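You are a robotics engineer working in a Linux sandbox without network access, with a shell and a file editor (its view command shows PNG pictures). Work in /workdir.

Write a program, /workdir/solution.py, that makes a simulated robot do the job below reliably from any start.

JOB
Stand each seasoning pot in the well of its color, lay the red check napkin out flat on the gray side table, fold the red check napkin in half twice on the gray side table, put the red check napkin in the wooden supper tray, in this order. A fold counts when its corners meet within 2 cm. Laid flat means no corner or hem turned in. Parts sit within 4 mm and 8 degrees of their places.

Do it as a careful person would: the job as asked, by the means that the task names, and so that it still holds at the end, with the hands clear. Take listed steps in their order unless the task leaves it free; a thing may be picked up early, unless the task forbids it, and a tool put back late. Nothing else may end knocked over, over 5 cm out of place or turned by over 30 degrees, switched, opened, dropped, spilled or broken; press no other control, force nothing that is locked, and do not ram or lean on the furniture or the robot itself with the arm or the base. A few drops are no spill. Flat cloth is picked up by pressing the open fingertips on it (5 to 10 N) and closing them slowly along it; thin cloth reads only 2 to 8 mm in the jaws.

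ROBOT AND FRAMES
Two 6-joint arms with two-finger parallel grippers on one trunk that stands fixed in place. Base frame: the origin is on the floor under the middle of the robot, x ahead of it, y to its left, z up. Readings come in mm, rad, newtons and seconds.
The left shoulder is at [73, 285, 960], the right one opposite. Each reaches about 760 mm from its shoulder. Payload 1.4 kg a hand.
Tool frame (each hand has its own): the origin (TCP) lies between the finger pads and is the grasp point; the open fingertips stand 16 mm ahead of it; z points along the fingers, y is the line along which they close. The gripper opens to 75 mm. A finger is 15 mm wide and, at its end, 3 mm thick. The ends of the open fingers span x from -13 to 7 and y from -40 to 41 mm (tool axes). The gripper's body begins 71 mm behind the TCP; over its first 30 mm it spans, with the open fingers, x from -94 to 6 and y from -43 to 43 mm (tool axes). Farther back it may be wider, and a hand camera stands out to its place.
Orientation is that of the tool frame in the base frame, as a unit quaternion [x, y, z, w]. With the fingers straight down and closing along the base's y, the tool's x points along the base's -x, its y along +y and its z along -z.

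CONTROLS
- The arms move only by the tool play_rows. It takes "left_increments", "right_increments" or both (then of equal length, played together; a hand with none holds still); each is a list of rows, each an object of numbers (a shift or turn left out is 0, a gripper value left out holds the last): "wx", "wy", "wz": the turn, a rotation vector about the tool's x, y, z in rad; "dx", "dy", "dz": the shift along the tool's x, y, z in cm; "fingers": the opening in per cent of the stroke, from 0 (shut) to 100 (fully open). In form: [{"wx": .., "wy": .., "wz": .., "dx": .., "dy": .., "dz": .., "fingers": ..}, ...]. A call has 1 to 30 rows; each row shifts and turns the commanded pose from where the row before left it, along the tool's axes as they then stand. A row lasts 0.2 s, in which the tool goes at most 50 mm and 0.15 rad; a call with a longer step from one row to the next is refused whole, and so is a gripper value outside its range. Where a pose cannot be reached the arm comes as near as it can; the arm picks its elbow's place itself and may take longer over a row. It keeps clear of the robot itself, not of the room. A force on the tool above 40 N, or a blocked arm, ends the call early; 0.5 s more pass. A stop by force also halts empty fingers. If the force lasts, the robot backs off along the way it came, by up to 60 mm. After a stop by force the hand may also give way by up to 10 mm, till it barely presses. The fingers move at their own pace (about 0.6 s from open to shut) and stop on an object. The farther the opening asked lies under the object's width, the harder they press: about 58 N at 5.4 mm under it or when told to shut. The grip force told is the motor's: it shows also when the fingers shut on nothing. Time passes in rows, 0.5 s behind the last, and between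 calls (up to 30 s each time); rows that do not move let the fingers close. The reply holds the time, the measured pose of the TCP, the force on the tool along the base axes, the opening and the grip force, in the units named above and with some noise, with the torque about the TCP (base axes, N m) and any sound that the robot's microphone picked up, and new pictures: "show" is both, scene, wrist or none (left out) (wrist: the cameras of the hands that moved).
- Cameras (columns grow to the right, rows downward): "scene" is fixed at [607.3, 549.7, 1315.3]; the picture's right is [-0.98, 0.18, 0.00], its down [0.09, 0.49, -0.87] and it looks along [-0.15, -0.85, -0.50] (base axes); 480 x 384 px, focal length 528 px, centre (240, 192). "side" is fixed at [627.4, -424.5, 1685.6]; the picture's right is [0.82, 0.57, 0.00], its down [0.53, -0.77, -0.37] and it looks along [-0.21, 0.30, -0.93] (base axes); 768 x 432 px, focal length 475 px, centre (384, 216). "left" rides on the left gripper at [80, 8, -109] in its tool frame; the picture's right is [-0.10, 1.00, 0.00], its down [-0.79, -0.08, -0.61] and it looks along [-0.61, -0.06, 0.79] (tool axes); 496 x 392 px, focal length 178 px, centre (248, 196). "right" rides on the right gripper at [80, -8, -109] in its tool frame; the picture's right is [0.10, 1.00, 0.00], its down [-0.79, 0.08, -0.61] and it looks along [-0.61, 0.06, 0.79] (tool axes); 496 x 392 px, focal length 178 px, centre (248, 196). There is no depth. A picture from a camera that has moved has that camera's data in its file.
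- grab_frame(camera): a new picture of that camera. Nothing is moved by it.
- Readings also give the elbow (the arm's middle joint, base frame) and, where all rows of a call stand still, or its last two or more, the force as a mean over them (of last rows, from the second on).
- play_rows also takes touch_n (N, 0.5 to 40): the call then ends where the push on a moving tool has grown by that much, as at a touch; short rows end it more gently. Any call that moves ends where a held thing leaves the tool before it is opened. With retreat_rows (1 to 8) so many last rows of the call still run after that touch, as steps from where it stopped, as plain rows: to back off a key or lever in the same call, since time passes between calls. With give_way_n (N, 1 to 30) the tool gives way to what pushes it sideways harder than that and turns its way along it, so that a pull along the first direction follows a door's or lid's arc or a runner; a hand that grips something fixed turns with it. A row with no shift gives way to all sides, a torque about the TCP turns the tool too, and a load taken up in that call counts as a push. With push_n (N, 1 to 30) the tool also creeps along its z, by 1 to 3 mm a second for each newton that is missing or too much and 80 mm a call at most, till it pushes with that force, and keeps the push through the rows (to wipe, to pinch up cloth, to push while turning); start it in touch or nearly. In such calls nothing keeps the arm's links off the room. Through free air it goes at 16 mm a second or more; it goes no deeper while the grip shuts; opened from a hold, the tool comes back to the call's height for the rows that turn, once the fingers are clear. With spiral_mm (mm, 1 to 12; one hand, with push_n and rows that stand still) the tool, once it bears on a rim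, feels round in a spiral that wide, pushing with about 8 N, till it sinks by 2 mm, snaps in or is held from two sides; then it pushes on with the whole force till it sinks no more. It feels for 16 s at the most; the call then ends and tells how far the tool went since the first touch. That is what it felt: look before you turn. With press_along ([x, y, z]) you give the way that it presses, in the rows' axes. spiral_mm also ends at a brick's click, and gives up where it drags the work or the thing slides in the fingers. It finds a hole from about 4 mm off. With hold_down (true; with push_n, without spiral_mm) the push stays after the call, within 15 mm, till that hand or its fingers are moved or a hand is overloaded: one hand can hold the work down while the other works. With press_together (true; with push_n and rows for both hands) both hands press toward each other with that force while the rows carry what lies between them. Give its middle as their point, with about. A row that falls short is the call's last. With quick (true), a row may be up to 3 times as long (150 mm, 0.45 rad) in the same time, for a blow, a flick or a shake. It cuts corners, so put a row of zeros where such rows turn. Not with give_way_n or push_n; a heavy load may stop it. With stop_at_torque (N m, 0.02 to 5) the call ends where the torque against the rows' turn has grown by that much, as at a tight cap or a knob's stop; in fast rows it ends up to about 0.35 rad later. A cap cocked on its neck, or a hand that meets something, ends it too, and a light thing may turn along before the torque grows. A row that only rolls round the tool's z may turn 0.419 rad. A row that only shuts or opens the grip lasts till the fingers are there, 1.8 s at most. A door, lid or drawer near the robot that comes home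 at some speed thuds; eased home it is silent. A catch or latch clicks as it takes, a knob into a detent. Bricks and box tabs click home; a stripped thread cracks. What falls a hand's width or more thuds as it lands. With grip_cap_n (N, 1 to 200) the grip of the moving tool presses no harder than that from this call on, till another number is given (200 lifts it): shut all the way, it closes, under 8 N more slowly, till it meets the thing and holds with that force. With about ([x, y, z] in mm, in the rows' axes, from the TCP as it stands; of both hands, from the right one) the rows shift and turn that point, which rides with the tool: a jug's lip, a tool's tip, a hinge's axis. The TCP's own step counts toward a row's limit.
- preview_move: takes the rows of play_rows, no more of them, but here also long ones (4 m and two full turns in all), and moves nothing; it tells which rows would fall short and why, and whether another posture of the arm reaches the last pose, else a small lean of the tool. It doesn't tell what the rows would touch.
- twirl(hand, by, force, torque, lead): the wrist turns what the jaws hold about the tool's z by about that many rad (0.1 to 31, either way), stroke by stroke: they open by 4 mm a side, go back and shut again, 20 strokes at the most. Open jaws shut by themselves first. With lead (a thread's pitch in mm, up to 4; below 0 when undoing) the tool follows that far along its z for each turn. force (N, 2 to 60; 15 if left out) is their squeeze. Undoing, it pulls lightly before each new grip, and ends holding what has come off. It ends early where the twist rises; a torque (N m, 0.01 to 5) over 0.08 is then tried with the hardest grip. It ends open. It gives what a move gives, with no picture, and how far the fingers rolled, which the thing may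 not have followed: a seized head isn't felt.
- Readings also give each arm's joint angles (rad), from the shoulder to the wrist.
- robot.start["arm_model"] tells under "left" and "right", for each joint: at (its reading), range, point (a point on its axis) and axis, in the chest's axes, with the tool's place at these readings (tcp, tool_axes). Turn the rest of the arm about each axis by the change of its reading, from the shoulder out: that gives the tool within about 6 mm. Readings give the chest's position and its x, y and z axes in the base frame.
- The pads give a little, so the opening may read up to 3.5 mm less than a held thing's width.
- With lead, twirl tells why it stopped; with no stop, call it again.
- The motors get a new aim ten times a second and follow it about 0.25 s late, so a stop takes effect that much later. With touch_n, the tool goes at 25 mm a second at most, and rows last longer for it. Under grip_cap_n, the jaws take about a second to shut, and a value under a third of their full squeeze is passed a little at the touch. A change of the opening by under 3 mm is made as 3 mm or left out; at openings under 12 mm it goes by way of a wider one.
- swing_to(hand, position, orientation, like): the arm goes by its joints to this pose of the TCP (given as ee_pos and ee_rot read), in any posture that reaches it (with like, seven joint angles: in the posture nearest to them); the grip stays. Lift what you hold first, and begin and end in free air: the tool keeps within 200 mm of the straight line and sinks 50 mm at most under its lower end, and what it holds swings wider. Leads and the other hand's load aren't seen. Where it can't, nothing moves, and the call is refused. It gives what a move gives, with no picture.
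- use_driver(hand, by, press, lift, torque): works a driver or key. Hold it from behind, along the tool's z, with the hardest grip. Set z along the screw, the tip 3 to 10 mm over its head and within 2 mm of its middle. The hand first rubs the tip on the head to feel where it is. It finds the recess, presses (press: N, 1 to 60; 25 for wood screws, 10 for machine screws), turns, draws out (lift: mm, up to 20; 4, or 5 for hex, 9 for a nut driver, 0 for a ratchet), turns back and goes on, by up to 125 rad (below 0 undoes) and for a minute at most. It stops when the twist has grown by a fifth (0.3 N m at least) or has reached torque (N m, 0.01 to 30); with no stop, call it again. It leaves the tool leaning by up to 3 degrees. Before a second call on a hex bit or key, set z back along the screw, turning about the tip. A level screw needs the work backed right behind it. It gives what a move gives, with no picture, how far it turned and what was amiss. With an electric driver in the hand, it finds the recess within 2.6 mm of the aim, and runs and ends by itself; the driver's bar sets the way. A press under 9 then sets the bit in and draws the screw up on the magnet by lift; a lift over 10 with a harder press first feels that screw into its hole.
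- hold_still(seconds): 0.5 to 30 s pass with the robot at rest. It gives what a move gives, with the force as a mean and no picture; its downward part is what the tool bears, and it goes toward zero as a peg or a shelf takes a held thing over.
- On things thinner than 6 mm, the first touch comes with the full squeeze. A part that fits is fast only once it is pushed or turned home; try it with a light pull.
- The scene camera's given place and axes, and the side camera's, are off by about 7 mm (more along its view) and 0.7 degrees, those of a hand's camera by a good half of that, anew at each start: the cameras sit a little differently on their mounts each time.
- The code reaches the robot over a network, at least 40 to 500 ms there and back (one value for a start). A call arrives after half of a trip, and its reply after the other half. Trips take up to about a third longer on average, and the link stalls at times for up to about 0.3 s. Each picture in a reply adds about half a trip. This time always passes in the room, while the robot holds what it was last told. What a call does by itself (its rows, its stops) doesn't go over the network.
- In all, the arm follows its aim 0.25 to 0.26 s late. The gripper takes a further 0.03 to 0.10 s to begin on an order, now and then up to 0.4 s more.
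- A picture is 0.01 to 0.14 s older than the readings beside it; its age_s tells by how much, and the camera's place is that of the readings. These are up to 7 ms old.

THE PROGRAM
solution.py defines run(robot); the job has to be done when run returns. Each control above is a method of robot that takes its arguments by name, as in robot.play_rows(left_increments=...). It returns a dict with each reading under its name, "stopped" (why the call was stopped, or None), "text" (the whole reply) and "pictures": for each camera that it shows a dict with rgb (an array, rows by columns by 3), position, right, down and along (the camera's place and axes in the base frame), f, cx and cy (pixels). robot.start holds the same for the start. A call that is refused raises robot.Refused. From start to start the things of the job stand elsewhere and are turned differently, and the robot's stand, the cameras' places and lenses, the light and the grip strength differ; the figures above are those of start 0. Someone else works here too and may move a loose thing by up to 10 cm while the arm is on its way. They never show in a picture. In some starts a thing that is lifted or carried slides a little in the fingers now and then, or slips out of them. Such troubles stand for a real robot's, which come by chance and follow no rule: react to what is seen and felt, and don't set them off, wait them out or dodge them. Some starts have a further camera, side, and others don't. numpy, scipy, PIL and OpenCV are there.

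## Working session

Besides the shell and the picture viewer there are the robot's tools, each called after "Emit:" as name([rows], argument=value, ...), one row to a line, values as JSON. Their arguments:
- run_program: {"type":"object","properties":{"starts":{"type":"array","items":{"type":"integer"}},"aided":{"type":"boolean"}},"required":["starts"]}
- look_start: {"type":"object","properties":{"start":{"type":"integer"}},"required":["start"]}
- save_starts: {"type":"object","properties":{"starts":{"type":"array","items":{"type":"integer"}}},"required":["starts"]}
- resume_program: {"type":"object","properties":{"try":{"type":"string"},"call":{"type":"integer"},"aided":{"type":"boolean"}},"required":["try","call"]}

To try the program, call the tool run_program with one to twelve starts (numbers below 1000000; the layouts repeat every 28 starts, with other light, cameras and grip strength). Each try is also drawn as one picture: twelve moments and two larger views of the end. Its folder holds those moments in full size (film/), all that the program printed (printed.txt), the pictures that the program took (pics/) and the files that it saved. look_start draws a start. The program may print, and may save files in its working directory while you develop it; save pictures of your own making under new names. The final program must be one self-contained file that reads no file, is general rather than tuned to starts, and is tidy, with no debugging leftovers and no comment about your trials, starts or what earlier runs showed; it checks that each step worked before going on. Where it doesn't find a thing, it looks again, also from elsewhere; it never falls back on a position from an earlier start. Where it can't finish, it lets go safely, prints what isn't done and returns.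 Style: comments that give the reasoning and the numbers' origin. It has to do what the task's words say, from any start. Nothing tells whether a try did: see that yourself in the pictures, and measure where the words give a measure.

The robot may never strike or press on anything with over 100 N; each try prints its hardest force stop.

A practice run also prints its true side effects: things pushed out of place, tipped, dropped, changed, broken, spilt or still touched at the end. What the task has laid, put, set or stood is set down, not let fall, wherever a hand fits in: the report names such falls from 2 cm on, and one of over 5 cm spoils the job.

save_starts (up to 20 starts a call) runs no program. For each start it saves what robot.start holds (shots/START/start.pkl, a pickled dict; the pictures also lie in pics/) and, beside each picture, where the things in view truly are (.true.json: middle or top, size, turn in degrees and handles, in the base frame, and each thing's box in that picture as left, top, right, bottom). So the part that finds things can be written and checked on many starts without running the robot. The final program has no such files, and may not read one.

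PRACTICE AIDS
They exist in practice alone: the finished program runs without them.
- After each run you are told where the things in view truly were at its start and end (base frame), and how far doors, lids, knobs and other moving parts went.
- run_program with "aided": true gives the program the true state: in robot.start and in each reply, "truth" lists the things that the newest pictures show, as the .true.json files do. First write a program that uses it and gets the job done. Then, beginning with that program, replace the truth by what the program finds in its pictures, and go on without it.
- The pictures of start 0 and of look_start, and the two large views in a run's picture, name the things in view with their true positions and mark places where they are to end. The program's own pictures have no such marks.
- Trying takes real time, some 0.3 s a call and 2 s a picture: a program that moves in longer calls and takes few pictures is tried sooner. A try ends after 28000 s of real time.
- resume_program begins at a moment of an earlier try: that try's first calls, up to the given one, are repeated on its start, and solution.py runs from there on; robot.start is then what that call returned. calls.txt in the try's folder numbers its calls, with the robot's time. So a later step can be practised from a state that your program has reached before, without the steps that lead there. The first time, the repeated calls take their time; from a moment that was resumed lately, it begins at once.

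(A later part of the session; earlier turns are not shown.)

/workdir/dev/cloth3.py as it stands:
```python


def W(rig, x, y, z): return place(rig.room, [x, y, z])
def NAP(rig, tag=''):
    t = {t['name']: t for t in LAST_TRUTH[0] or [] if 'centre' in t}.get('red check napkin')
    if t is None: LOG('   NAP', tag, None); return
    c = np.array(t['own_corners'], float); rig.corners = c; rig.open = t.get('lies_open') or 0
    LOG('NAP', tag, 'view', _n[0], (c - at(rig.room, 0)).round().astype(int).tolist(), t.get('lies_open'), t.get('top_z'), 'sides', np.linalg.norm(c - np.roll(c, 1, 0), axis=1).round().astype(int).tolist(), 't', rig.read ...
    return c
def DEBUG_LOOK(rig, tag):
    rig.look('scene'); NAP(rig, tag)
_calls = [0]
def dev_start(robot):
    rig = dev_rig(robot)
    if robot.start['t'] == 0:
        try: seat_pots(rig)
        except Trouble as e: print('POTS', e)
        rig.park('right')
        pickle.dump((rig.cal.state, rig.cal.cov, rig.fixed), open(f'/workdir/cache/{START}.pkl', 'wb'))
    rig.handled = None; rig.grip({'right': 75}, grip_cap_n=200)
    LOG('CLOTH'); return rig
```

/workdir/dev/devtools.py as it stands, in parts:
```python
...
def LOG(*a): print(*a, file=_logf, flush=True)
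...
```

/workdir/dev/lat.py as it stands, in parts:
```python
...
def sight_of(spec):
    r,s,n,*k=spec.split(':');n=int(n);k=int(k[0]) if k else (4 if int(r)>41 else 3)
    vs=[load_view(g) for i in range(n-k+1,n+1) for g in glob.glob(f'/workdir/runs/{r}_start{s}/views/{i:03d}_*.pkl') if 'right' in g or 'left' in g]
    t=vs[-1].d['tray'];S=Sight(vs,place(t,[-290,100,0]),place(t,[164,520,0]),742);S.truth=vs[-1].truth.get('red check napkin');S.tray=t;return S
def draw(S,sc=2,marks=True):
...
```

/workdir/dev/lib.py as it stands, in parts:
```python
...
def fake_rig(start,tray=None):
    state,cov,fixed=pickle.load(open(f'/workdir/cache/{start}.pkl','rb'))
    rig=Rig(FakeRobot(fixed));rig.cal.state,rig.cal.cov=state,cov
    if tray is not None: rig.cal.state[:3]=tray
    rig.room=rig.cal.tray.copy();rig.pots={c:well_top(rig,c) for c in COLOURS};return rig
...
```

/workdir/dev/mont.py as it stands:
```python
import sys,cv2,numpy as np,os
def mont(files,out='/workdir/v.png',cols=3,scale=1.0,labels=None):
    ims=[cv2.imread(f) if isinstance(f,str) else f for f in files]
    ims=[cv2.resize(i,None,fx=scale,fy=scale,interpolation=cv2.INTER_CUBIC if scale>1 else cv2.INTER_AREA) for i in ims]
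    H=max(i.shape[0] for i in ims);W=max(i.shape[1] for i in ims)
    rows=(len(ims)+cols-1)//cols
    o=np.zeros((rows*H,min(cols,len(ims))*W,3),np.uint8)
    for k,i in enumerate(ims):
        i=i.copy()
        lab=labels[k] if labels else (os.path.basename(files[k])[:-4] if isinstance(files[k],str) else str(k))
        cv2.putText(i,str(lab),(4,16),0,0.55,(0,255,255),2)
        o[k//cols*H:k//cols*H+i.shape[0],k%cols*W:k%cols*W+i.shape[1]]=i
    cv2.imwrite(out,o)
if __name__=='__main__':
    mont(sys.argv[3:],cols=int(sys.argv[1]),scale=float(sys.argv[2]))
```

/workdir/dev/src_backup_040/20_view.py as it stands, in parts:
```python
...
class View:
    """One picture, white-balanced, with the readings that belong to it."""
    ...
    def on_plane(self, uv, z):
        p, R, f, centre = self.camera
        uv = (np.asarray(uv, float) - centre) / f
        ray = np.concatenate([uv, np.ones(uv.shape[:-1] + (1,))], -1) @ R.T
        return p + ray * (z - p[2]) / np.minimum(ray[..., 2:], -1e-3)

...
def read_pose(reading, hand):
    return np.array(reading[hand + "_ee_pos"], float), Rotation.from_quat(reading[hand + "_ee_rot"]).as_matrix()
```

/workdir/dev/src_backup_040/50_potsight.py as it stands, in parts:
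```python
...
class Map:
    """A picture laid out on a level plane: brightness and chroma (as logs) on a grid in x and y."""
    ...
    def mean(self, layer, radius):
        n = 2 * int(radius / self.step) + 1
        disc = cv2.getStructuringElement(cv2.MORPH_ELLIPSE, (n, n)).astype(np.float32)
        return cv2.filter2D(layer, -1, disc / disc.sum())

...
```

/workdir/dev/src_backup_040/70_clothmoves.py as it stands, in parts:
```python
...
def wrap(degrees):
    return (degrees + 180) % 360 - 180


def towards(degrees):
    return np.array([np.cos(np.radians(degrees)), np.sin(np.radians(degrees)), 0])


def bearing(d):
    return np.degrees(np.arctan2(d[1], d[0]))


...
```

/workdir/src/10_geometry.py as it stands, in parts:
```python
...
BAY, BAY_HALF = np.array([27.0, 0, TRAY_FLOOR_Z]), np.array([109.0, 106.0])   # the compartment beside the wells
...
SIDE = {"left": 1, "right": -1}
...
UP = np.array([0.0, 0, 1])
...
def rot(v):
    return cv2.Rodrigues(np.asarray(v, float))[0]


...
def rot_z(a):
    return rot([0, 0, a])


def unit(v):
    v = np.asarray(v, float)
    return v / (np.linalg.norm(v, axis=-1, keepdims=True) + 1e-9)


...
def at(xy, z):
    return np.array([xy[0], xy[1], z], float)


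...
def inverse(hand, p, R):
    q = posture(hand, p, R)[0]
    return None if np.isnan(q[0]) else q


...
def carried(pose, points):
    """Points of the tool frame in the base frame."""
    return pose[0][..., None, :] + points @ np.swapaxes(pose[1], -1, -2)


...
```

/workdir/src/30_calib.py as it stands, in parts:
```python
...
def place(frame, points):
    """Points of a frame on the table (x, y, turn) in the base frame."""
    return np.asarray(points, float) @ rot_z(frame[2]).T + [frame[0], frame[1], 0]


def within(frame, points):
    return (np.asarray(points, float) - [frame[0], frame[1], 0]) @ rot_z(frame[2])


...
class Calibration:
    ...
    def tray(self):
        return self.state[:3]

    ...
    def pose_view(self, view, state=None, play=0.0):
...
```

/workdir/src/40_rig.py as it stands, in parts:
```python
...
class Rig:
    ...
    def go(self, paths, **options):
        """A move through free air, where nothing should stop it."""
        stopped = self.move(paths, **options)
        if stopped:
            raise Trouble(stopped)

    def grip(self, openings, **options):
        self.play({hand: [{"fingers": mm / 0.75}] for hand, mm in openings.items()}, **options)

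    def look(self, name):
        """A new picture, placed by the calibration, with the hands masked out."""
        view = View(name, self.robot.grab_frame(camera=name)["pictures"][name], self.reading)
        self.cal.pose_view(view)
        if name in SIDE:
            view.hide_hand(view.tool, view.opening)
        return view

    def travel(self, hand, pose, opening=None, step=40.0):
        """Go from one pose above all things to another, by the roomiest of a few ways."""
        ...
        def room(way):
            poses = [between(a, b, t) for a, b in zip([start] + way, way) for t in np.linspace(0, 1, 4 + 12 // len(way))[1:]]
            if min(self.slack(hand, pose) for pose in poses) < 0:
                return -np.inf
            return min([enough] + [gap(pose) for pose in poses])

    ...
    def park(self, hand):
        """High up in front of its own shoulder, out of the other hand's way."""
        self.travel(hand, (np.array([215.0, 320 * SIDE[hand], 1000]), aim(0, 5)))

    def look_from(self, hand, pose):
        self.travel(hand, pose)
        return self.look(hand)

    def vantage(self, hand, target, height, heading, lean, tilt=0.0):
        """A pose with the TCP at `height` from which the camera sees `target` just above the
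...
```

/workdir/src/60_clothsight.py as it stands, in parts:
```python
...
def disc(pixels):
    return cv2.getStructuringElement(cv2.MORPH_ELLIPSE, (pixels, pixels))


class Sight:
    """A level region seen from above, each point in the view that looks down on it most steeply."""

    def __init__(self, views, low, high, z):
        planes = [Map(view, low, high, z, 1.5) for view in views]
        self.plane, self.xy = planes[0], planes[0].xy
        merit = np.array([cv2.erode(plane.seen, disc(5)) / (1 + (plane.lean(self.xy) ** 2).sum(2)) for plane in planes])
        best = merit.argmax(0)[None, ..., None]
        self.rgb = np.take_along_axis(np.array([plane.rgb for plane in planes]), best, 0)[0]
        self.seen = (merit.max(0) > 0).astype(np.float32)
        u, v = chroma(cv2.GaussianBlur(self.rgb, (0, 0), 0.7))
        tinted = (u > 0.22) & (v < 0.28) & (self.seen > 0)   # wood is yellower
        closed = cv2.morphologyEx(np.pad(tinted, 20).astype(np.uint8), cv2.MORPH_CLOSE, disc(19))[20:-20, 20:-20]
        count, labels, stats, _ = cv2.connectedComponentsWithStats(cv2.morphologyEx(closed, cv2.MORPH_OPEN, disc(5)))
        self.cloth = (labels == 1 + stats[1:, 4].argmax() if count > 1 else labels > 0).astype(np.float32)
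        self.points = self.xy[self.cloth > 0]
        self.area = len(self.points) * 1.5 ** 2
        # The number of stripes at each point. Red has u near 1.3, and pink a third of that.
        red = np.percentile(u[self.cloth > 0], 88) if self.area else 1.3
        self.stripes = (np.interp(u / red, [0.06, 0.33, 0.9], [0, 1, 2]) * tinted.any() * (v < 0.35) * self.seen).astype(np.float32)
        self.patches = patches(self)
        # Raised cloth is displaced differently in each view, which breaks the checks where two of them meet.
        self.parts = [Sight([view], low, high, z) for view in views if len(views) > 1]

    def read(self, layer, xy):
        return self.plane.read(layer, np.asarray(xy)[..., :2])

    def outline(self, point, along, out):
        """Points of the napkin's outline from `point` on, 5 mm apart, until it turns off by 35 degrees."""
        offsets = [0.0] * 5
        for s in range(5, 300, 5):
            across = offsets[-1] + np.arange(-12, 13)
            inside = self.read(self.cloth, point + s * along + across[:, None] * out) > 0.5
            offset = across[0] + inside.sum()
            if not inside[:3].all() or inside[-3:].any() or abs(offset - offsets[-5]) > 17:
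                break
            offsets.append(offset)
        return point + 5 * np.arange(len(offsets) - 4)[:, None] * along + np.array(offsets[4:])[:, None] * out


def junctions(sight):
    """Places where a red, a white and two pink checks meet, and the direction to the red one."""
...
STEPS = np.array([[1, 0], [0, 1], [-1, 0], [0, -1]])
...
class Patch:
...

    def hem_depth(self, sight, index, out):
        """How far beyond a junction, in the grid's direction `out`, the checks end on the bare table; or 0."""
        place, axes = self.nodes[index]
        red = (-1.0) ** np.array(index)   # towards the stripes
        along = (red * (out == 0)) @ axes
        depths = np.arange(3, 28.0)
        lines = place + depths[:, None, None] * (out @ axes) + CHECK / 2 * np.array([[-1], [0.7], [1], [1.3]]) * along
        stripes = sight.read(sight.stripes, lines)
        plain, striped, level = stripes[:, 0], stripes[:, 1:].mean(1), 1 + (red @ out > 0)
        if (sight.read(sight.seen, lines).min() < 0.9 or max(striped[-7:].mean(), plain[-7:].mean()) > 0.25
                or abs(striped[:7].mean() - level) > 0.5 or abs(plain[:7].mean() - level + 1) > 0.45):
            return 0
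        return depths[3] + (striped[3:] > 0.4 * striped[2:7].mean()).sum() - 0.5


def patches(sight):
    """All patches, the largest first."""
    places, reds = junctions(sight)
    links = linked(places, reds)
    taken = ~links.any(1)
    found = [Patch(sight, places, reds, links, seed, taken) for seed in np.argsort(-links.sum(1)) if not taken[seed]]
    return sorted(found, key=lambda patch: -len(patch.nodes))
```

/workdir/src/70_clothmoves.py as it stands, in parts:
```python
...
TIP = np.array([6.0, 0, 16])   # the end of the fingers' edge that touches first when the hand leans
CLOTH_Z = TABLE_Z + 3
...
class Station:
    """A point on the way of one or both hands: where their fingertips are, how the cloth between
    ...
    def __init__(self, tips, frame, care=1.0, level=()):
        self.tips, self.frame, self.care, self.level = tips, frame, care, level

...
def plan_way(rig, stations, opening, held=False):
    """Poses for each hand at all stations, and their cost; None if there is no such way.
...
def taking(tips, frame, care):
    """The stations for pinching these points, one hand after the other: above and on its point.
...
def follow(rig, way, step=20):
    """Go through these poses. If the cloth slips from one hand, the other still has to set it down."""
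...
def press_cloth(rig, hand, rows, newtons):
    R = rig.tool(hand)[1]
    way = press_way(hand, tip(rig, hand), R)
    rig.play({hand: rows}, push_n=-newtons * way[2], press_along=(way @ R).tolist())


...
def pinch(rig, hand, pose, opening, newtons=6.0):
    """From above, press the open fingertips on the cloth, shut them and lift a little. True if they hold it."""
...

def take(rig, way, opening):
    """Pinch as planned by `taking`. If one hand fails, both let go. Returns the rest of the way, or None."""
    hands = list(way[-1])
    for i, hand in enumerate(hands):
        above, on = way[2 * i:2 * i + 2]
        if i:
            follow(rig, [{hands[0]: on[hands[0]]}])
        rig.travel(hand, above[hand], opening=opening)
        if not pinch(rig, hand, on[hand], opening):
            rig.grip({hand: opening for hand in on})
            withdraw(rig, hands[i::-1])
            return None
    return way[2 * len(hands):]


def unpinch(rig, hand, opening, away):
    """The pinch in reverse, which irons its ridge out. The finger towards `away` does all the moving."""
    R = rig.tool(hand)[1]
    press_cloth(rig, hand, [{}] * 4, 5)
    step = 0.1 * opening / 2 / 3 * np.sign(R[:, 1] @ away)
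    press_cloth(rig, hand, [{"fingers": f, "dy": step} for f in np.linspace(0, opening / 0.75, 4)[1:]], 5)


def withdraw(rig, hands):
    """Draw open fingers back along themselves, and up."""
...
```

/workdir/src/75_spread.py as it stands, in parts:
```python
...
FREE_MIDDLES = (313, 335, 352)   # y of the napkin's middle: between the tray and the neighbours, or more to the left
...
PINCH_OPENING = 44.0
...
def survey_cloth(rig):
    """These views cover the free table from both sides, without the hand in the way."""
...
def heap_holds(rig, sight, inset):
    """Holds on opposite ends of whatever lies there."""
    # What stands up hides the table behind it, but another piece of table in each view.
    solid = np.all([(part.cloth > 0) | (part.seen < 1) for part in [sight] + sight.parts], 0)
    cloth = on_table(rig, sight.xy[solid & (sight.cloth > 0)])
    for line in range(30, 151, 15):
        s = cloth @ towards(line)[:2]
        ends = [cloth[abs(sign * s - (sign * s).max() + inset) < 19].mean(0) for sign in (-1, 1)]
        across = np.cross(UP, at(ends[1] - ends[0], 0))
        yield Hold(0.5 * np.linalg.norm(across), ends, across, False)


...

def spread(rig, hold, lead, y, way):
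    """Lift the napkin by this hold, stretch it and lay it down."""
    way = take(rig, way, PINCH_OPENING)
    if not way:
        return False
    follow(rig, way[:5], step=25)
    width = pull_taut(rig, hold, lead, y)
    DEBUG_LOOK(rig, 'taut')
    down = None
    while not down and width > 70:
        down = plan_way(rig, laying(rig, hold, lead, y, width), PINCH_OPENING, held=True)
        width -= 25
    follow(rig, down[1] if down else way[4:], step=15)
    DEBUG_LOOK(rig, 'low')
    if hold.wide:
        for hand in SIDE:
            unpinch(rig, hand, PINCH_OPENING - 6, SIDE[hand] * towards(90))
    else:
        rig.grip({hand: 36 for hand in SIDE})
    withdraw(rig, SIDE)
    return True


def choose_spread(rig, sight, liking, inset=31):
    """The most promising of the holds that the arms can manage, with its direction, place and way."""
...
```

```bash
cd /workdir; sed -n 96,235p src/30_calib.py
```

```text
            if q is not None:
                return q - self.joint_error(hand, q)
        return None

    def pose_view(self, view, state=None, play=0.0):
        state = self.state if state is None else state
        x = state[self.slots[view.name]]
        p, R, f, centre = view.told
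        if view.name in SIDE:
            view.tool = tp, tR = self.true_tool(view.name, view.joints, view.read, state, play)
            rp, rR = view.read
            view.camera = (tp + tR @ (rR.T @ (p - rp) + x[12:15]), tR @ rot(x[9:12]) @ rR.T @ R, f, centre)
        else:
            view.camera = (p + x[3:], rot(x[:3]) @ R, f, centre)

    def _solve(self, name, residual, noise, guess, robust=np.inf):
        """Gauss-Newton steps on state and joint play (both in units of their spreads, counted
        from the present state). Returns them, their covariance and the last residuals."""
        n = len(self.state)
        prior = np.eye(n + 6)
        prior[:n, :n] = np.linalg.inv(self.cov)
        active = np.r_[0:3, self.slots[name], n:n + 6 * (name in SIDE)]

        def evaluate(y):
            return residual(self.state + y[:n] * self.spread, y[n:] * self.PLAY)

        y = guess.copy()
        for _ in range(2):
            r = evaluate(y)
            J = np.zeros((len(r), n + 6))
            for i in active:
                J[:, i] = (evaluate(y + 1e-3 * np.eye(n + 6)[i]) - r) * 1e3
            w = 1 / (1 + (r / robust) ** 2) / noise ** 2
            info = J.T @ (J * w[:, None]) + prior
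            y -= np.linalg.solve(info, J.T @ (w * r) + prior @ y)
        return y, np.linalg.inv(info)[:n, :n], evaluate(y)

    def _accept(self, y, cov):
        self.state = self.state + y[:len(self.state)] * self.spread
        self.cov = cov

    def observe(self, name, residual, noise):
        """Take in a direct measurement; `residual` is a function of state and joint play."""
        self._accept(*self._solve(name, residual, noise, np.zeros(len(self.state) + 6))[:2])

    def loosen_tray(self, mm):
        """Allow for the tray having slid by about this much."""
        self.cov[:3, :3] += np.diag((np.array([mm, mm, mm / 300]) / self.spread[:3]) ** 2)

    def see_fingertips(self, views):
        """The fingers stay put in a hand's pictures while the background changes, so the brightest
        of several pictures shows their dark tips crisply."""
        view = views[-1]
        bright = np.max([v.image.mean(2) for v in views], axis=0)
        tips = np.array([[5.8, y, 15.5] for y in (-39.0, 39.0)])
        found = []
        for u, v in project(view.told, view.read[0] + tips @ view.read[1].T).astype(int):
            patch = cv2.resize(bright[v - 16:v + 24, u - 20:u + 20], None, fx=4, fy=4)
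            dark = patch < (np.percentile(patch[-30:], 15) + np.median(patch[:30])) / 2
            _, labels, stats, _ = cv2.connectedComponentsWithStats(dark.astype(np.uint8))
            rows, cols = np.nonzero(labels == 1 + stats[1:, 4].argmax())
            found.append([u - 20 + (cols[rows < rows.min() + 6].mean() + 0.5) / 4, v - 16 + rows.min() / 4])

        def residual(state, play):
            self.pose_view(view, state)
            return (view.project(view.tool[0] + tips @ view.tool[1].T) - found).ravel()

        if abs(residual(self.state, 0)).max() < 15:
            self.observe(view.name, residual, 0.5)

    def _coarse_turn(self, view):
        """The turn of the camera that lays the tray's shape best on the wood in the picture."""
        points, weight = tray_template(8)
        points = place(self.tray, points)
        wood = cv2.GaussianBlur(view.wood, (0, 0), 1.5) * view.free
        p, R, f, centre = view.camera
        turns = np.radians(np.mgrid[-9:9.1:1.5, -9:9.1:1.5, -6:6.1:3].reshape(3, -1).T)
        score = [sample(wood, project((p, R @ rot(t), f, centre), points)) @ weight - 1500 * t @ t for t in turns]
        return R @ rot(turns[np.argmax(score)])

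    def see_tray(self, view, rough=False):
        """Fit the tray's outline and rings. On success the filter and view.camera are refined."""
        n = len(self.state)
        y, tray = np.zeros(n + 6), self.tray
        self.pose_view(view)
        if rough:
            view.camera = (view.camera[0], self._coarse_turn(view)) + view.camera[2:]
        for reach in (10, 6, 3, 2) if rough else (5, 3, 2):
            eye = rot_z(-tray[2]) @ (view.camera[0] - at(tray, 0))
            points, tangents, outward = tray_outline(eye)
            turn = rot_z(tray[2]).T
            uv, normal = view.normals(place(tray, points), tangents @ turn, outward @ turn)
            edge, found = view.edges(view.wood, uv, normal, reach)
            # A search that is wider than a ring would catch the wrong side of it.
            ring_size = np.ptp(uv[:112].reshape(4, 28, 2), axis=1).min(1).repeat(28)
            found[:112] &= ring_size > 4 * reach
            # Wood is grainy and shaded towards its edges, which makes it look a little smaller.
            edge += np.repeat([0.15, 0.55, 0.45], [84, 28, 96])[:, None] * normal
            if found.sum() < 30:
                self.pose_view(view)
                return False

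            def residual(state, play):
                self.pose_view(view, state, play)
                return ((view.project(place(state, points[found])) - edge[found]) * normal[found]).sum(1)

            # Errors of neighbouring edge points go together, so each counts for little.
            y, cov, r = self._solve(view.name, residual, 0.75 * reach, y, 0.3 * reach if reach < 10 else 30)
            tray = self.tray + y[:3] * self.spread[:3]
        visible = sample(view.free, uv) > 0.99
        visible[:112] &= ring_size > 4 * reach
        surprise = y[:n] @ np.linalg.solve(self.cov, y[:n]) + y[n:] @ y[n:]
        view.stats = (int(found.sum()), int(visible.sum()), int((abs(r) < 1).sum()), round(float(np.median(abs(r))), 2), round(surprise))
        if (abs(r) < 1).sum() < 0.55 * visible.sum() or surprise > 60:
            self.pose_view(view)
            return False
        self._accept(y, cov)
        return True


def find_tray(views):
    """The tray's rough place (x, y, turn), from the wood that all pictures show on the table's level."""
    step = 8
    grid = np.stack(np.mgrid[0:1000:step, -1000:1000:step], -1)
    points = np.concatenate([grid, np.full(grid.shape[:2] + (1,), 757)], -1)
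    # The fixed cameras know their places better than the hands do.
    wood = sum(sample(v.wood, v.project(points)) * (0.3 if v.name in SIDE else 1) for v in views)
    weight = tray_template(step)[1].reshape(45, 37).astype(np.float32)
    best = (0, None)
    for turn in range(-20, 21, 4):
        kernel = cv2.warpAffine(np.pad(weight, 8), cv2.getRotationMatrix2D((26, 30), turn, 1), (53, 61))
        score = cv2.filter2D(wood.astype(np.float32), -1, kernel, borderType=cv2.BORDER_CONSTANT)
        i = np.unravel_index(score.argmax(), score.shape)
        if score[i] > best[0]:
            best = (score[i], np.r_[grid[i], np.radians(turn)])
    # A third of the tray's 1000 grid points must have shown wood.
    return best[1] if best[0] > 300 else None
```

```bash
cd /workdir/dev; cat > t29.py <<'E'
from lat import *
ims=[];lab=[]
for a in sys.argv[1:]:
    S=sight_of(a)
    for P in S.parts:
        P.truth=S.truth;im=draw(P,1.45,False);ims.append(im);lab.append(a+' '+P.plane.view.name[0]+str((P.plane.view.camera[0]-at(S.tray,740)).round().astype(int)))
mont(ims,cols=4,labels=lab)
E
python3 t29.py 042:24:55 042:12:88
```

```text
(no output)
```

View /workdir/v.png

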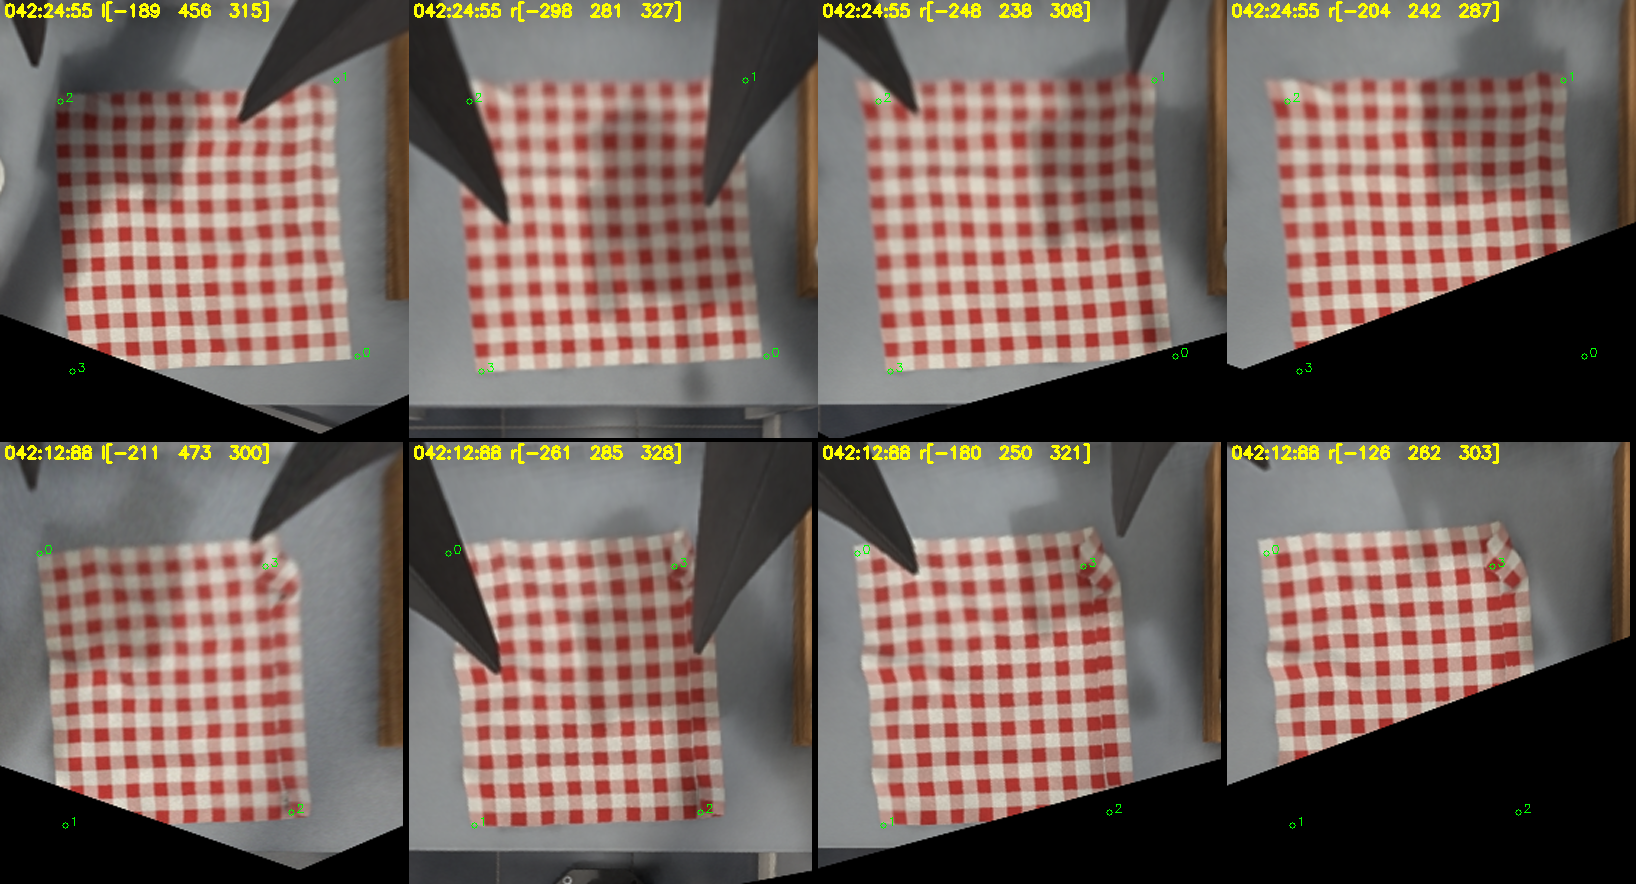

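```bash
cd /workdir/runs; for d in 0[0-4]*_start*; do f=$d/log.txt; [ -f $f ] || continue; n=$(grep -c "^done" $f); [ $n -gt 0 ] && echo "$d $(grep -E "^done|left the tool" $f | sed -e 's/.*row \([0-9]*\).* \([0-9.]*\)$/SLIP r\1@\2/' -e 's/^done \(...\)[a-z]* \(.\)[a-z]* \(.\)[a-z]* .*/\1\2\3/' | tr '\n' ' ')"; done | grep -vE "^[^ ]* (...TT ){4}$" | cut -c1-150; ls -d 0[0-4]*_start*/log.txt | xargs grep -l "^done" | sed 's/.*start//;s/.log.txt//' | sort -n | uniq -c | awk '{printf "%s×%s ",$2,$1}'; echo; sed -n '/plan black/,/done black/p;/plan white/,/done white/p' 042_start6/log.txt | cut -c1-200 | head -30
```

```text
016_start14 done green [ 0.1 -0.  44.1] True 71.5 done black [ 0.6 -0.  43.4] False 141.4 blaNF blaNF blaNF blaNF done red [32.8  0.  28.8] False 276.
016_start17 done green [-1.  -0.  43.1] True 66.7 done white [ 0.8  0.  43.5] True 90.8 done black [-1.1 -0.  44.2] True 118.0 done red [27.6  0.  32.
016_start2 done green [-1.4  0.  44.6] False 120.6 done green [ 1.8  0.  42.7] True 166.4 done black [ 1.7  0.  43.2] False 239.9 done black [-0.1 -0.
016_start24 done green [-0.6 -0.  44.7] False 125.1 done green [-0.6  0.  42.8] True 168.8 done black [-1.   0.  44.5] True 204.9 done white [ 0.9  0.
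016_start27 done green [ 1.6  0.  43.1] False 131.0 done green [ 1.7 -0.  43.2] True 176.9 blaNF done white [ 0.3 -0.  41.6] True 230.1 blaNF blaNF bl
016_start30 done green [ 0.3  0.  43.5] True 101.2 done black [-1.3 -0.  44.1] True 130.8 done white [ 2.5  0.  46.1] False 207.9 done white [-0.2  0.
016_start37 done green [-0.9  0.  41.5] False 129.2 done green [ 1.3  0.  40.3] False 223.8 done green [ 0.5 -0.  42.8] False 320.1 done green [ 1.  -
016_start7 done white [ 1.  -0.  46.2] True 72.3 done red [-0.5  0.  42.3] True 99.5 blaNF done green [-1.7  0.  44.2] True 143.5 SLIP r6@168.8 done b
017_start14 greTT blaTT whiFF whiTT redTT 
017_start40 greTT blaFF blaTT whiTT redTT 
017_start53 redTT blaTT whiFF whiTT greTF greTT 
023_start16 greFF redTT whiTT greTT blaTT SLIP r1@350.9 
039_start22 greTT blaTT whiFF whiTT redTT 
039_start25 redTT blaTT whiFF whiTT greTT 
039_start26 redTT whiFF whiTT greTT blaTT 
039_start3 greTT SLIP r6@81.3 
039_start6 blaFF greTT redTT whiFF whiTT blaFF blaTT 
040_start12 greTT blaTT whiFF whiTT redTT 
040_start24 greTT blaTF whiTT SLIP r6@158.0 redTF redTT 
040_start6 greTT redTT blaFF whiTT blaFF blaFF blaTT 
040_start7 whiTT SLIP r6@91.6 redTF redTT blaTT greTT 
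041_start12 greTF greFF greTT blaTT whiTT redTT 
041_start24 greTT blaTT whiTT SLIP r11@152.6 redTF 
041_start6 blaFF blaFF blaFF blaFF redTT whiFF blaFF greTT blaFF blaFF 
041_start7 whiTT redTT blaTT greTT SLIP r3@477.5 
042_start12 greTT blaTT whiTT redTF SLIP r5@232.3 redTF redTT 
042_start26 redTT whiFF whiTT greTT blaTT 
042_start6 SLIP r6@60.9 greTF greTT SLIP r5@117.1 blaTF redTT whiTF whiTT 
1×4 2×3 3×1 6×4 7×5 8×3 12×3 14×6 16×1 17×1 22×4 24×5 25×4 26×4 27×2 30×1 33×1 37×1 40×1 44×1 53×1 
plan black [(45, 0), (0, 0)]
   STOP ['right'] stopped in row 5 (right hand): the held thing left the tool; the commanded pose is now the 117.1
done black True False 119.3
plan white [(60, 0), (0, 0)]
hover white true off [  0.2   0.5 -21.5] tilt 5 tray [ 3.5 -1.4]
   foot 764.0 [1.1, -0.5, 29.2]
hover white true off [  2.2  -0.5 -22.5] tilt 1 tray [ 4.  -2.7]
   foot 765.2 [1.3, -0.4, 30.6]
done white True False 218.9
plan white [(60, 0), (0, 0)]
hover white true off [ 4.2  0.5 -1.5] tilt 0 tray [ 3.7 -1.6]
   foot 755.5 [-2.0, -0.5, -1.5]
   foot 746.8 [-1.1, -0.1, 4.6]
done white True True 260.8
```

```bash
cd /workdir; python3 - <<'E'
s=open('src/60_clothsight.py').read()
s=s.replace('''    def __init__(self, views, low, high, z):
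        planes = [Map(view, low, high, z, 1.5) for view in views]
''','''    def __init__(self, views, low, high, z):
        # The two hands' views disagree by some mm, so only those of the last hand are joined.
        planes = [Map(view, low, high, z, 1.5) for view in views if view.name == views[-1].name]
''')
s=s.replace('''        count, labels, stats, _ = cv2.connectedComponentsWithStats(cv2.morphologyEx(closed, cv2.MORPH_OPEN, disc(5)))
''','''        self.reddish = cv2.morphologyEx(closed, cv2.MORPH_OPEN, disc(5))
        count, labels, stats, _ = cv2.connectedComponentsWithStats(self.reddish)
''')
s=s.replace('''    def outline(self, point, along, out):''','''    def shift_in(self, view, point):
        """How far the cloth round `point` lies from here in another view, and how badly the two match."""
        near = Sight([view], point - 60, point + 60, self.plane.z)
        weight = near.seen * np.exp(-0.5 * ((near.xy - point[:2]) ** 2).sum(2) / 25 ** 2)
        shifts = np.mgrid[-13:14, -13:14].reshape(2, -1).T   # the pattern repeats after two checks
        misfit = np.array([(weight * (near.stripes - self.read(self.stripes, near.xy - shift)) ** 2).sum()
                           for shift in shifts]) / (weight.sum() + 1e-6)
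        return at(shifts[misfit < misfit.min() + 0.01].mean(0), 0), misfit.min()

    def outline(self, point, along, out):''')
s=s.replace('''    def hem_depth(self, sight, index, out):''','''    def lines(self):
        """For each of the STEPS, how many of them lead to the last line of junctions."""
        return np.array([out @ hem[0] if hem else max(out @ index for index in self.nodes)
                         for out, hem in zip(STEPS, self.hems)])

    def around(self, index, reach=2.0):
        """The place at this column and row, which need not be whole, and the steps to the next ones."""
        offsets = np.array(list(self.nodes)) - index
        weight = 1 / (1 + ((offsets / reach) ** 2).sum(1, keepdims=True)) ** 2
        places = np.array([place for place, _ in self.nodes.values()])
        fit = np.linalg.lstsq(weight * np.c_[np.ones(len(offsets)), offsets], weight * places, rcond=None)[0]
        return fit[0], fit[1:]

    def hem_depth(self, sight, index, out):''')
open('src/60_clothsight.py','w').write(s)

s=open('src/70_clothmoves.py').read()
a=s.index('def take(rig');b=s.index('def unpinch')
s=s[:a]+'''def take(rig, way, opening, sight=None, newtons=6.0):
    """Pinch as planned by `taking`. With the `sight` that the plan rests on, each hand first looks
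    from close by where its point really is. If one hand fails, both let go.
    Returns the rest of the way, or None."""
    hands = list(way[-1])
    for i, hand in list(enumerate(hands))[::-1] if sight else ():
        rig.travel(hand, way[2 * i][hand], opening=opening)
        shift, misfit = sight.shift_in(rig.look(hand), carried(way[2 * i + 1][hand], TIP[None])[0])
        LOG('   close', hand, shift[:2], round(misfit, 2))
        if i:
            rig.park(hand)
        for poses in way[2 * i:2 * len(hands) + 1]:
            poses[hand] = poses[hand][0] + shift, poses[hand][1]
    for i, hand in enumerate(hands):
        above, on = way[2 * i:2 * i + 2]
        if i:
            follow(rig, [{hands[0]: on[hands[0]]}])
        rig.travel(hand, above[hand], opening=opening)
        if not pinch(rig, hand, on[hand], opening, newtons):
            rig.grip({hand: opening for hand in on})
            withdraw(rig, hands[i::-1])
            return None
    return way[2 * len(hands):]


'''+s[b:]
s=s.replace('''    step = 0.1 * opening / 2 / 3 * np.sign(R[:, 1] @ away)
    press_cloth(rig, hand, [{"fingers": f, "dy": step} for f in np.linspace(0, opening / 0.75, 4)[1:]], 5)''','''    step = 0.1 * opening / 2 / 5 * np.sign(R[:, 1] @ away)
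    press_cloth(rig, hand, [{"fingers": f, "dy": step} for f in np.linspace(0, opening / 0.75, 6)[1:]], 5)''')
open('src/70_clothmoves.py','w').write(s)

s=open('src/75_spread.py').read()
s=s.replace("(part.cloth > 0) | (part.seen < 1)","(part.reddish > 0) | (part.seen < 1)")
s=s.replace("def spread(rig, hold, lead, y, way):","def spread(rig, sight, hold, lead, y, way):").replace("way = take(rig, way, PINCH_OPENING)","way = take(rig, way, PINCH_OPENING, sight if hold.on_hem else None)")
s=s.replace("unpinch(rig, hand, PINCH_OPENING - 6,","unpinch(rig, hand, PINCH_OPENING + 16,")
open('src/75_spread.py','w').write(s)
open('src/80_fold.py','w').write('''

# --------------------------------------------------------- folding the napkin
# A pinch across the line of a fold raises a ridge on it. Lifted by that, the napkin hangs in two
# equal halves, and it is laid down with the crease ahead, along this way (travel, height).
FOLD_LAYING = ((0, 165), (50, 142), (100, 122), (150, 85), (190, 35), (205, 9))


def plan_lay(rig, tips, line, end, lead, tilt, opening, profile=FOLD_LAYING):
    """The way from pinching a ridge of bearing `line` at `tips` to laying it down at `end`, going
    towards `lead`. The fingers tilt to point back along the cloth, which then need not bend."""
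    middle = sum(tips.values()) / len(tips)
    turn = wrap(2 * (lead + 90 - line)) / 2

    def station(point, turned, tilted, care):
        R = rot_z(np.radians(turned * turn))
        frame = rot(np.radians(tilted * tilt) * np.cross(UP, towards(lead))) @ R @ rot_z(np.radians(line))
        return Station({hand: point + R @ (p - middle) for hand, p in tips.items()}, frame, care)

    points = [end + (s - profile[-1][0]) * towards(lead) + z * UP for s, z in profile]
    up = [station(at(middle + s * (points[0] - middle), z), s, 0, 3) for s, z in ((0, 830), (0.1, 905), (0.55, 915))]
    down = [station(point, 1, min(i / 3, 1), 3) for i, point in enumerate(points)]
    return plan_way(rig, taking(tips, rot_z(np.radians(line)), 10) + up + down, opening)


def cheapest(plans):
    plans = [plan for plan in plans if plan]
    LOG('   plans', [round(plan[0]) for plan in plans])
    return min(plans, key=lambda plan: plan[0])[1] if plans else None


def lay(rig, way, opening, sight, newtons):
    way = way and take(rig, way, opening, sight, newtons)
    if not way:
        return False
    follow(rig, way[:4], step=15)
    DEBUG_LOOK(rig, 'hang')
    follow(rig, way[4:], step=15)
    rig.grip({hand: 16 for hand in way[0]})
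    withdraw(rig, way[0])
    return True


def grid_axes(patch):
    """The middle of a patch, and its steps that lead away from the robot and to the left."""
    lines = patch.lines()
    middle = (lines[:2] - lines[2:]) / 2
    ways = STEPS @ patch.around(middle, 5)[1]
    return middle, STEPS[ways[:, 0].argmax()], STEPS[ways[:, 1].argmax()]


def first_fold(rig, sight):
    patch = sight.patches[0]
    middle, _, left = grid_axes(patch)
    tips = {hand: at(patch.around(middle + SIDE[hand] * 8 * left)[0], CLOTH_Z) for hand in SIDE}
    LOG('FOLD1', patch.lines(), [within(rig.room, p)[:2] for p in tips.values()])
    lead = 180 + np.degrees(rig.room[2])
    way = cheapest(plan_lay(rig, tips, bearing(tips["left"] - tips["right"]), place(rig.room, [x, y, CLOTH_Z]), lead, 40, 48)
                   for x in (-205, -170) for y in FREE_MIDDLES[:2])
    return lay(rig, way, 48, sight, 6)


def second_fold(rig, sight):
    patch = sight.patches[0]
    middle, ahead, _ = grid_axes(patch)
    point, steps = patch.around(middle, 3)
    LOG('FOLD2', patch.lines(), within(rig.room, at(point, 0))[:2])
    lead = -90 + np.degrees(rig.room[2])
    way = cheapest(plan_lay(rig, {"right": at(point, CLOTH_Z + 1)}, bearing(ahead @ steps), place(rig.room, [x, 215, CLOTH_Z + 1]), lead, 40, 56)
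                   for x in (-130, -100))
    return lay(rig, way, 56, sight, 7)


TRAY_LAYING = ((0, 165), (15, 135), (60, 115), (110, 80), (150, 35), (165, 9))


def to_tray(rig, sight, inside=12):
    patch = sight.patches[0]
    middle, ahead, left = grid_axes(patch)
    point, steps = patch.around(middle, 3)
    inward = unit(at(left @ steps, 0))
    depths = np.arange(120)
    edge = at(point, CLOTH_Z + 1) - inward * (sight.read(sight.cloth, at(point, 0) - depths[:, None] * inward) > 0.5).sum()
    LOG('TRAY', patch.lines(), within(rig.room, edge)[:2])
    lead = 90 + np.degrees(rig.cal.tray[2])
    way = cheapest(plan_lay(rig, {"right": edge + inside * inward}, bearing(ahead @ steps),
                            place(rig.cal.tray, BAY + [0, 66, 4]), lead, tilt, 44, TRAY_LAYING) for tilt in (35, 20))
    return lay(rig, way, 44, sight, 8)
''')
open('dev/cloth3.py','a').write('''
def CORN(rig, tag):
    c = NAP(rig, tag)
    if c is None: return 'none'
    D = np.linalg.norm(c[:, None] - c[None], axis=2); d = np.sort(D[np.triu_indices(4, 1)])
    return d.round().astype(int).tolist()
def FLAT(rig):
    c = rig.corners
    return rig.open > 0.95 and np.linalg.norm(c - np.roll(c, 1, 0), axis=1).min() > 281
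''')
E
cat > dev/e21.py <<'E'
def run(robot):
    rig = dev_start(robot)
    sight = survey_cloth(rig); NAP(rig, 'flat')
    print('f1', first_fold(rig, sight)); sight = survey_cloth(rig); print(CORN(rig, 'fold1'))
    print('f2', second_fold(rig, sight)); sight = survey_cloth(rig); print(CORN(rig, 'fold2'))
    print('tray', to_tray(rig, sight))
    rig.look_from('right', rig.vantage('right', place(rig.room, BAY), 930, 0, 0)); print(CORN(rig, 'tray'))
E
cd dev; cat > t30.py <<'E'
from lat import *
import time,lib
def ANGLES(R):
    d = R @ [0, 1, 0]; return int(round(np.degrees(np.arctan2(-d[0], d[1])))), int(round(np.degrees(np.arccos(-R[2, 2])))), int(round(np.degrees(np.arcsin(R[2,1]))))
lib.LOG=print
def lay(rig,way,*a):
    for h in (way[-1] if way else []): print('  ',h,[ANGLES(p[h][1]) for p in way if h in p][1::2])
lib.lay=lay
for a in ['042:25:49','042:24:55','042:1:61']:
    S=sight_of(a);rig=fake_rig(int(a.split(':')[1]),tray=S.tray);print(a);lib.first_fold(rig,S)
for tx,ty,st in [(580,-480,25),(480,-330,6),(580,-330,24),(530,-480,26)]:
    rig=fake_rig(st);print(tx,ty)
    W=lambda x,y,z:place(rig.room,[x,y,z])
    lay(rig,cheapest(plan_lay(rig,{'left':W(-88,431,743),'right':W(-88,195,743)},90,W(x,y,743),180,40,48) for x in (-205,-170) for y in (313,335)))
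    lay(rig,cheapest(plan_lay(rig,{'right':W(-130,313,743)},0,W(x,215,743),-90,40,56) for x in (-130,-100)))
    lay(rig,cheapest(plan_lay(rig,{'right':W(-130,215,743)},0,W(27,66,749),90,t,44,TRAY_LAYING) for t in (35,20)))
S=sight_of('042:26:'+__import__('re').findall(r'NAP op0 view (\d+)',open('../runs/042_start26/log.txt').read())[0]);lib.LOG=lambda *a:0;b=choose_spread(fake_rig(26),S,{1:0,-1:0});print(b and (b[0].points,b[0].merit))
E
python3 t30.py
```

```text
042:25:49
FOLD1 [11 16  7  2] [array([-68.7 , 429.04]), array([-79.47, 196.16])]
   plans [31, 31, 37, 36]
   left [(-78, 28, 0), (-89, 19, 15), (-85, 31, 13), (-90, 40, 26), (-90, 33, 27), (-90, 41, 40)]
   right [(87, 12, 0), (88, 12, 0), (87, 19, -15), (90, 29, -27), (90, 41, -40)]
042:24:55
FOLD1 [11  1  7 17] [array([-66.6 , 432.56]), array([-59.35, 196.39])]
   plans [8, 9, 13, 13]
   left [(-88, 12, 0), (-88, 12, 0), (-85, 19, 15), (-84, 25, 14), (-90, 29, 27), (-90, 41, 40)]
   right [(92, 12, 0), (89, 19, -15), (85, 25, -14), (90, 29, -27), (90, 41, -40)]
042:1:61
FOLD1 [11  1  7 17] [array([-76.53, 442.91]), array([-62.22, 204.37])]
   plans [6, 6, 8, 9]
   left [(-87, 12, 0), (-87, 12, 0), (-87, 12, 0), (-87, 19, 15), (-90, 29, 27), (-90, 41, 40)]
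   right [(93, 12, 0), (93, 12, 0), (86, 19, -15), (90, 29, -27), (90, 41, -40)]
580 -480
   plans [19, 19, 25, 25]
   left [(-90, 28, 0), (-90, 28, 0), (-83, 31, 13), (-90, 40, 26), (-90, 33, 27), (-90, 41, 40)]
   right [(90, 12, 0), (90, 12, 0), (87, 19, -15), (90, 29, -27), (90, 41, -40)]
   plans [2, 2]
   right [(0, 12, 0), (0, 12, 0), (0, 12, 0), (0, 29, 27), (0, 41, 40)]
   plans [11, 10]
   right [(0, 12, 0), (0, 20, 0), (4, 46, -11), (0, 38, -13), (0, 34, -20)]
480 -330
   plans [6, 6, 5, 7]
   left [(-90, 12, 0), (-90, 12, 0), (-90, 12, 0), (-87, 19, 15), (-90, 29, 27), (-90, 41, 40)]
   right [(90, 12, 0), (90, 12, 0), (87, 19, -15), (90, 29, -27), (90, 41, -40)]
   plans [2, 3]
   right [(0, 12, 0), (0, 12, 0), (0, 20, 0), (0, 29, 27), (0, 41, 40)]
   plans [6, 4]
   right [(0, 12, 0), (0, 12, 0), (0, 20, 0), (0, 18, -13), (0, 23, -20)]
580 -330
   plans [7, 8, 12, 12]
   left [(-90, 12, 0), (-90, 12, 0), (-90, 20, 0), (-85, 25, 14), (-90, 29, 27), (-90, 41, 40)]
   right [(90, 12, 0), (90, 20, 0), (85, 25, -14), (90, 29, -27), (90, 41, -40)]
   plans [4, 5]
   right [(0, 12, 0), (0, 20, 0), (7, 31, 13), (0, 29, 27), (0, 41, 40)]
   plans [9, 7]
   right [(0, 12, 0), (0, 12, 0), (0, 36, 0), (0, 31, -13), (0, 34, -20)]
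530 -480
   plans [11, 11, 14, 13]
   left [(-90, 20, 0), (-90, 20, 0), (-85, 25, 14), (-81, 39, 12), (-90, 29, 27), (-90, 41, 40)]
   right [(90, 12, 0), (90, 12, 0), (87, 19, -15), (90, 29, -27), (90, 41, -40)]
   plans [2, 2]
   right [(0, 12, 0), (0, 12, 0), (0, 12, 0), (0, 29, 27), (0, 41, 40)]
   plans [8, 7]
   right [(0, 12, 0), (0, 12, 0), (6, 39, -12), (0, 24, -13), (0, 23, -20)]
()
```

```bash
cd /workdir/dev; cat >> lib.py <<'E'
class KinRobot(FakeRobot):
    """kinematic stand-in, to catch slips of the pen; pictures: a flat image warped from a Sight"""
    Refused=RuntimeError
    def __init__(s,fixed,S=None):
        super().__init__(fixed);s.r=dict(s.start,stopped=None,text='');s.S=S;s.n=0
        for h in SIDE: s.r[h+'_ft_force']=[0,0,0]
    def play_rows(s,**k):
        s.r=dict(s.r);s.n+=1
        for h in SIDE:
            rows=k.get(h+'_increments')
            if not rows: continue
            assert 1<=len(rows)<=30
            p,R=read_pose(s.r,h)
            for row in rows:
                d=np.array([10*row.get(a,0) for a in ('dx','dy','dz')]);w=[row.get(a,0) for a in ('wx','wy','wz')]
                assert np.linalg.norm(d)<=50 and np.linalg.norm(w)<=.15,row
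                json.dumps(row)
                p=p+R@d;R=R@rot(w)
                if 'fingers' in row: assert 0<=row['fingers']<=100;s.r[h+'_gripper_width']=max(row['fingers']*.75,1.5)
            q=inverse(h,p,R)
            s.r.update({h+'_ee_pos':p,h+'_ee_rot':Rotation.from_matrix(R).as_quat()})
            if q is not None: s.r[h+'_joint angles']=np.insert(q,2,0)
        return s.r
    def grab_frame(s,camera):
        p,R=read_pose(s.r,camera if camera in SIDE else 'right');g=-SIDE.get(camera,-1)
        A=R@np.array([[.1*g,1,0],[-.79,.08*g,-.61],[-.61,.06*g,.79]]).T
        pic=dict(rgb=np.full((392,496,3),120,np.uint8),position=p+R@[80,-8*g,-109],right=A[:,0],down=A[:,1],along=A[:,2],f=178,cx=248,cy=196)
        if s.S is not None and camera in SIDE:
            v=View(camera,pic,s.r);s.rig.cal.pose_view(v)
            im=s.S.read(s.S.rgb,v.on_plane(np.stack(np.meshgrid(np.arange(496)+.5,np.arange(392)+.5),-1),742));pic['rgb']=np.where(im>0,im,120).clip(0,255).astype(np.uint8)
        return {'pictures':{camera:pic}}
def kin_rig(start,S=None):
    rig=fake_rig(start,None if S is None else S.tray);rig.robot=KinRobot(rig.fixed,S);rig.robot.rig=rig;return rig
def ANGLES(R):
    d = R @ [0, 1, 0]; return int(round(np.degrees(np.arctan2(-d[0], d[1])))), int(round(np.degrees(np.arccos(-R[2, 2])))), int(round(np.degrees(np.arcsin(R[2,1]))))
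def DEBUG_LOOK(*a): pass
def DEBUG_HOVER(*a): pass
E
sed -i "s/s.r=dict(s.start,stopped=None,text='')/s.r=dict(s.start,stopped=None,text='',t=0)/" lib.py
cat > t31.py <<'E'
from lat import *
import lib,time
lib.LOG=lambda *a: print(*a) if 'close' in a[0] else 0
S=sight_of('042:25:49');rig=kin_rig(25,S);t=time.time()
print(first_fold(rig,S),second_fold(rig,S),to_tray(rig,S),rig.robot.n,time.time()-t)
S2=survey_cloth(rig);print(len(S2.patches[0].nodes));print(spread(rig,S2,*choose_spread(rig,S2,{1:60,-1:0})),rig.robot.n,time.time()-t)
S=sight_of('042:26:'+__import__('re').findall(r'NAP op0 view (\d+)',open('../runs/042_start26/log.txt').read())[0])
ims=[]
for P in [S]+S.parts:
    P.truth=S.truth;im=draw(P,1.1,False);m=cv2.resize(P.reddish[::-1,::-1],im.shape[1::-1]);cv2.drawContours(im,cv2.findContours(m,0,1)[0],-1,(255,0,0));ims.append(im)
mont(ims,cols=5)
print([np.round(h.merit) for h in heap_holds(fake_rig(26),S,31)])
E
python3 t31.py
```

```text
   close right [0. 0.] 0.0
   close left [ 0.  -0.5] 0.0
   close right [0. 0.] 0.0
   close right [0. 0.] 0.0
True True True 44 6.522185325622559
359
   close right [0. 0.] 0.0
   close left [0. 0.] 0.0
True 89 13.356649160385132
[np.float64(74.0), np.float64(79.0), np.float64(81.0), np.float64(81.0), np.float64(79.0), np.float64(71.0), np.float64(57.0), np.float64(34.0), np.float64(18.0)]
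```

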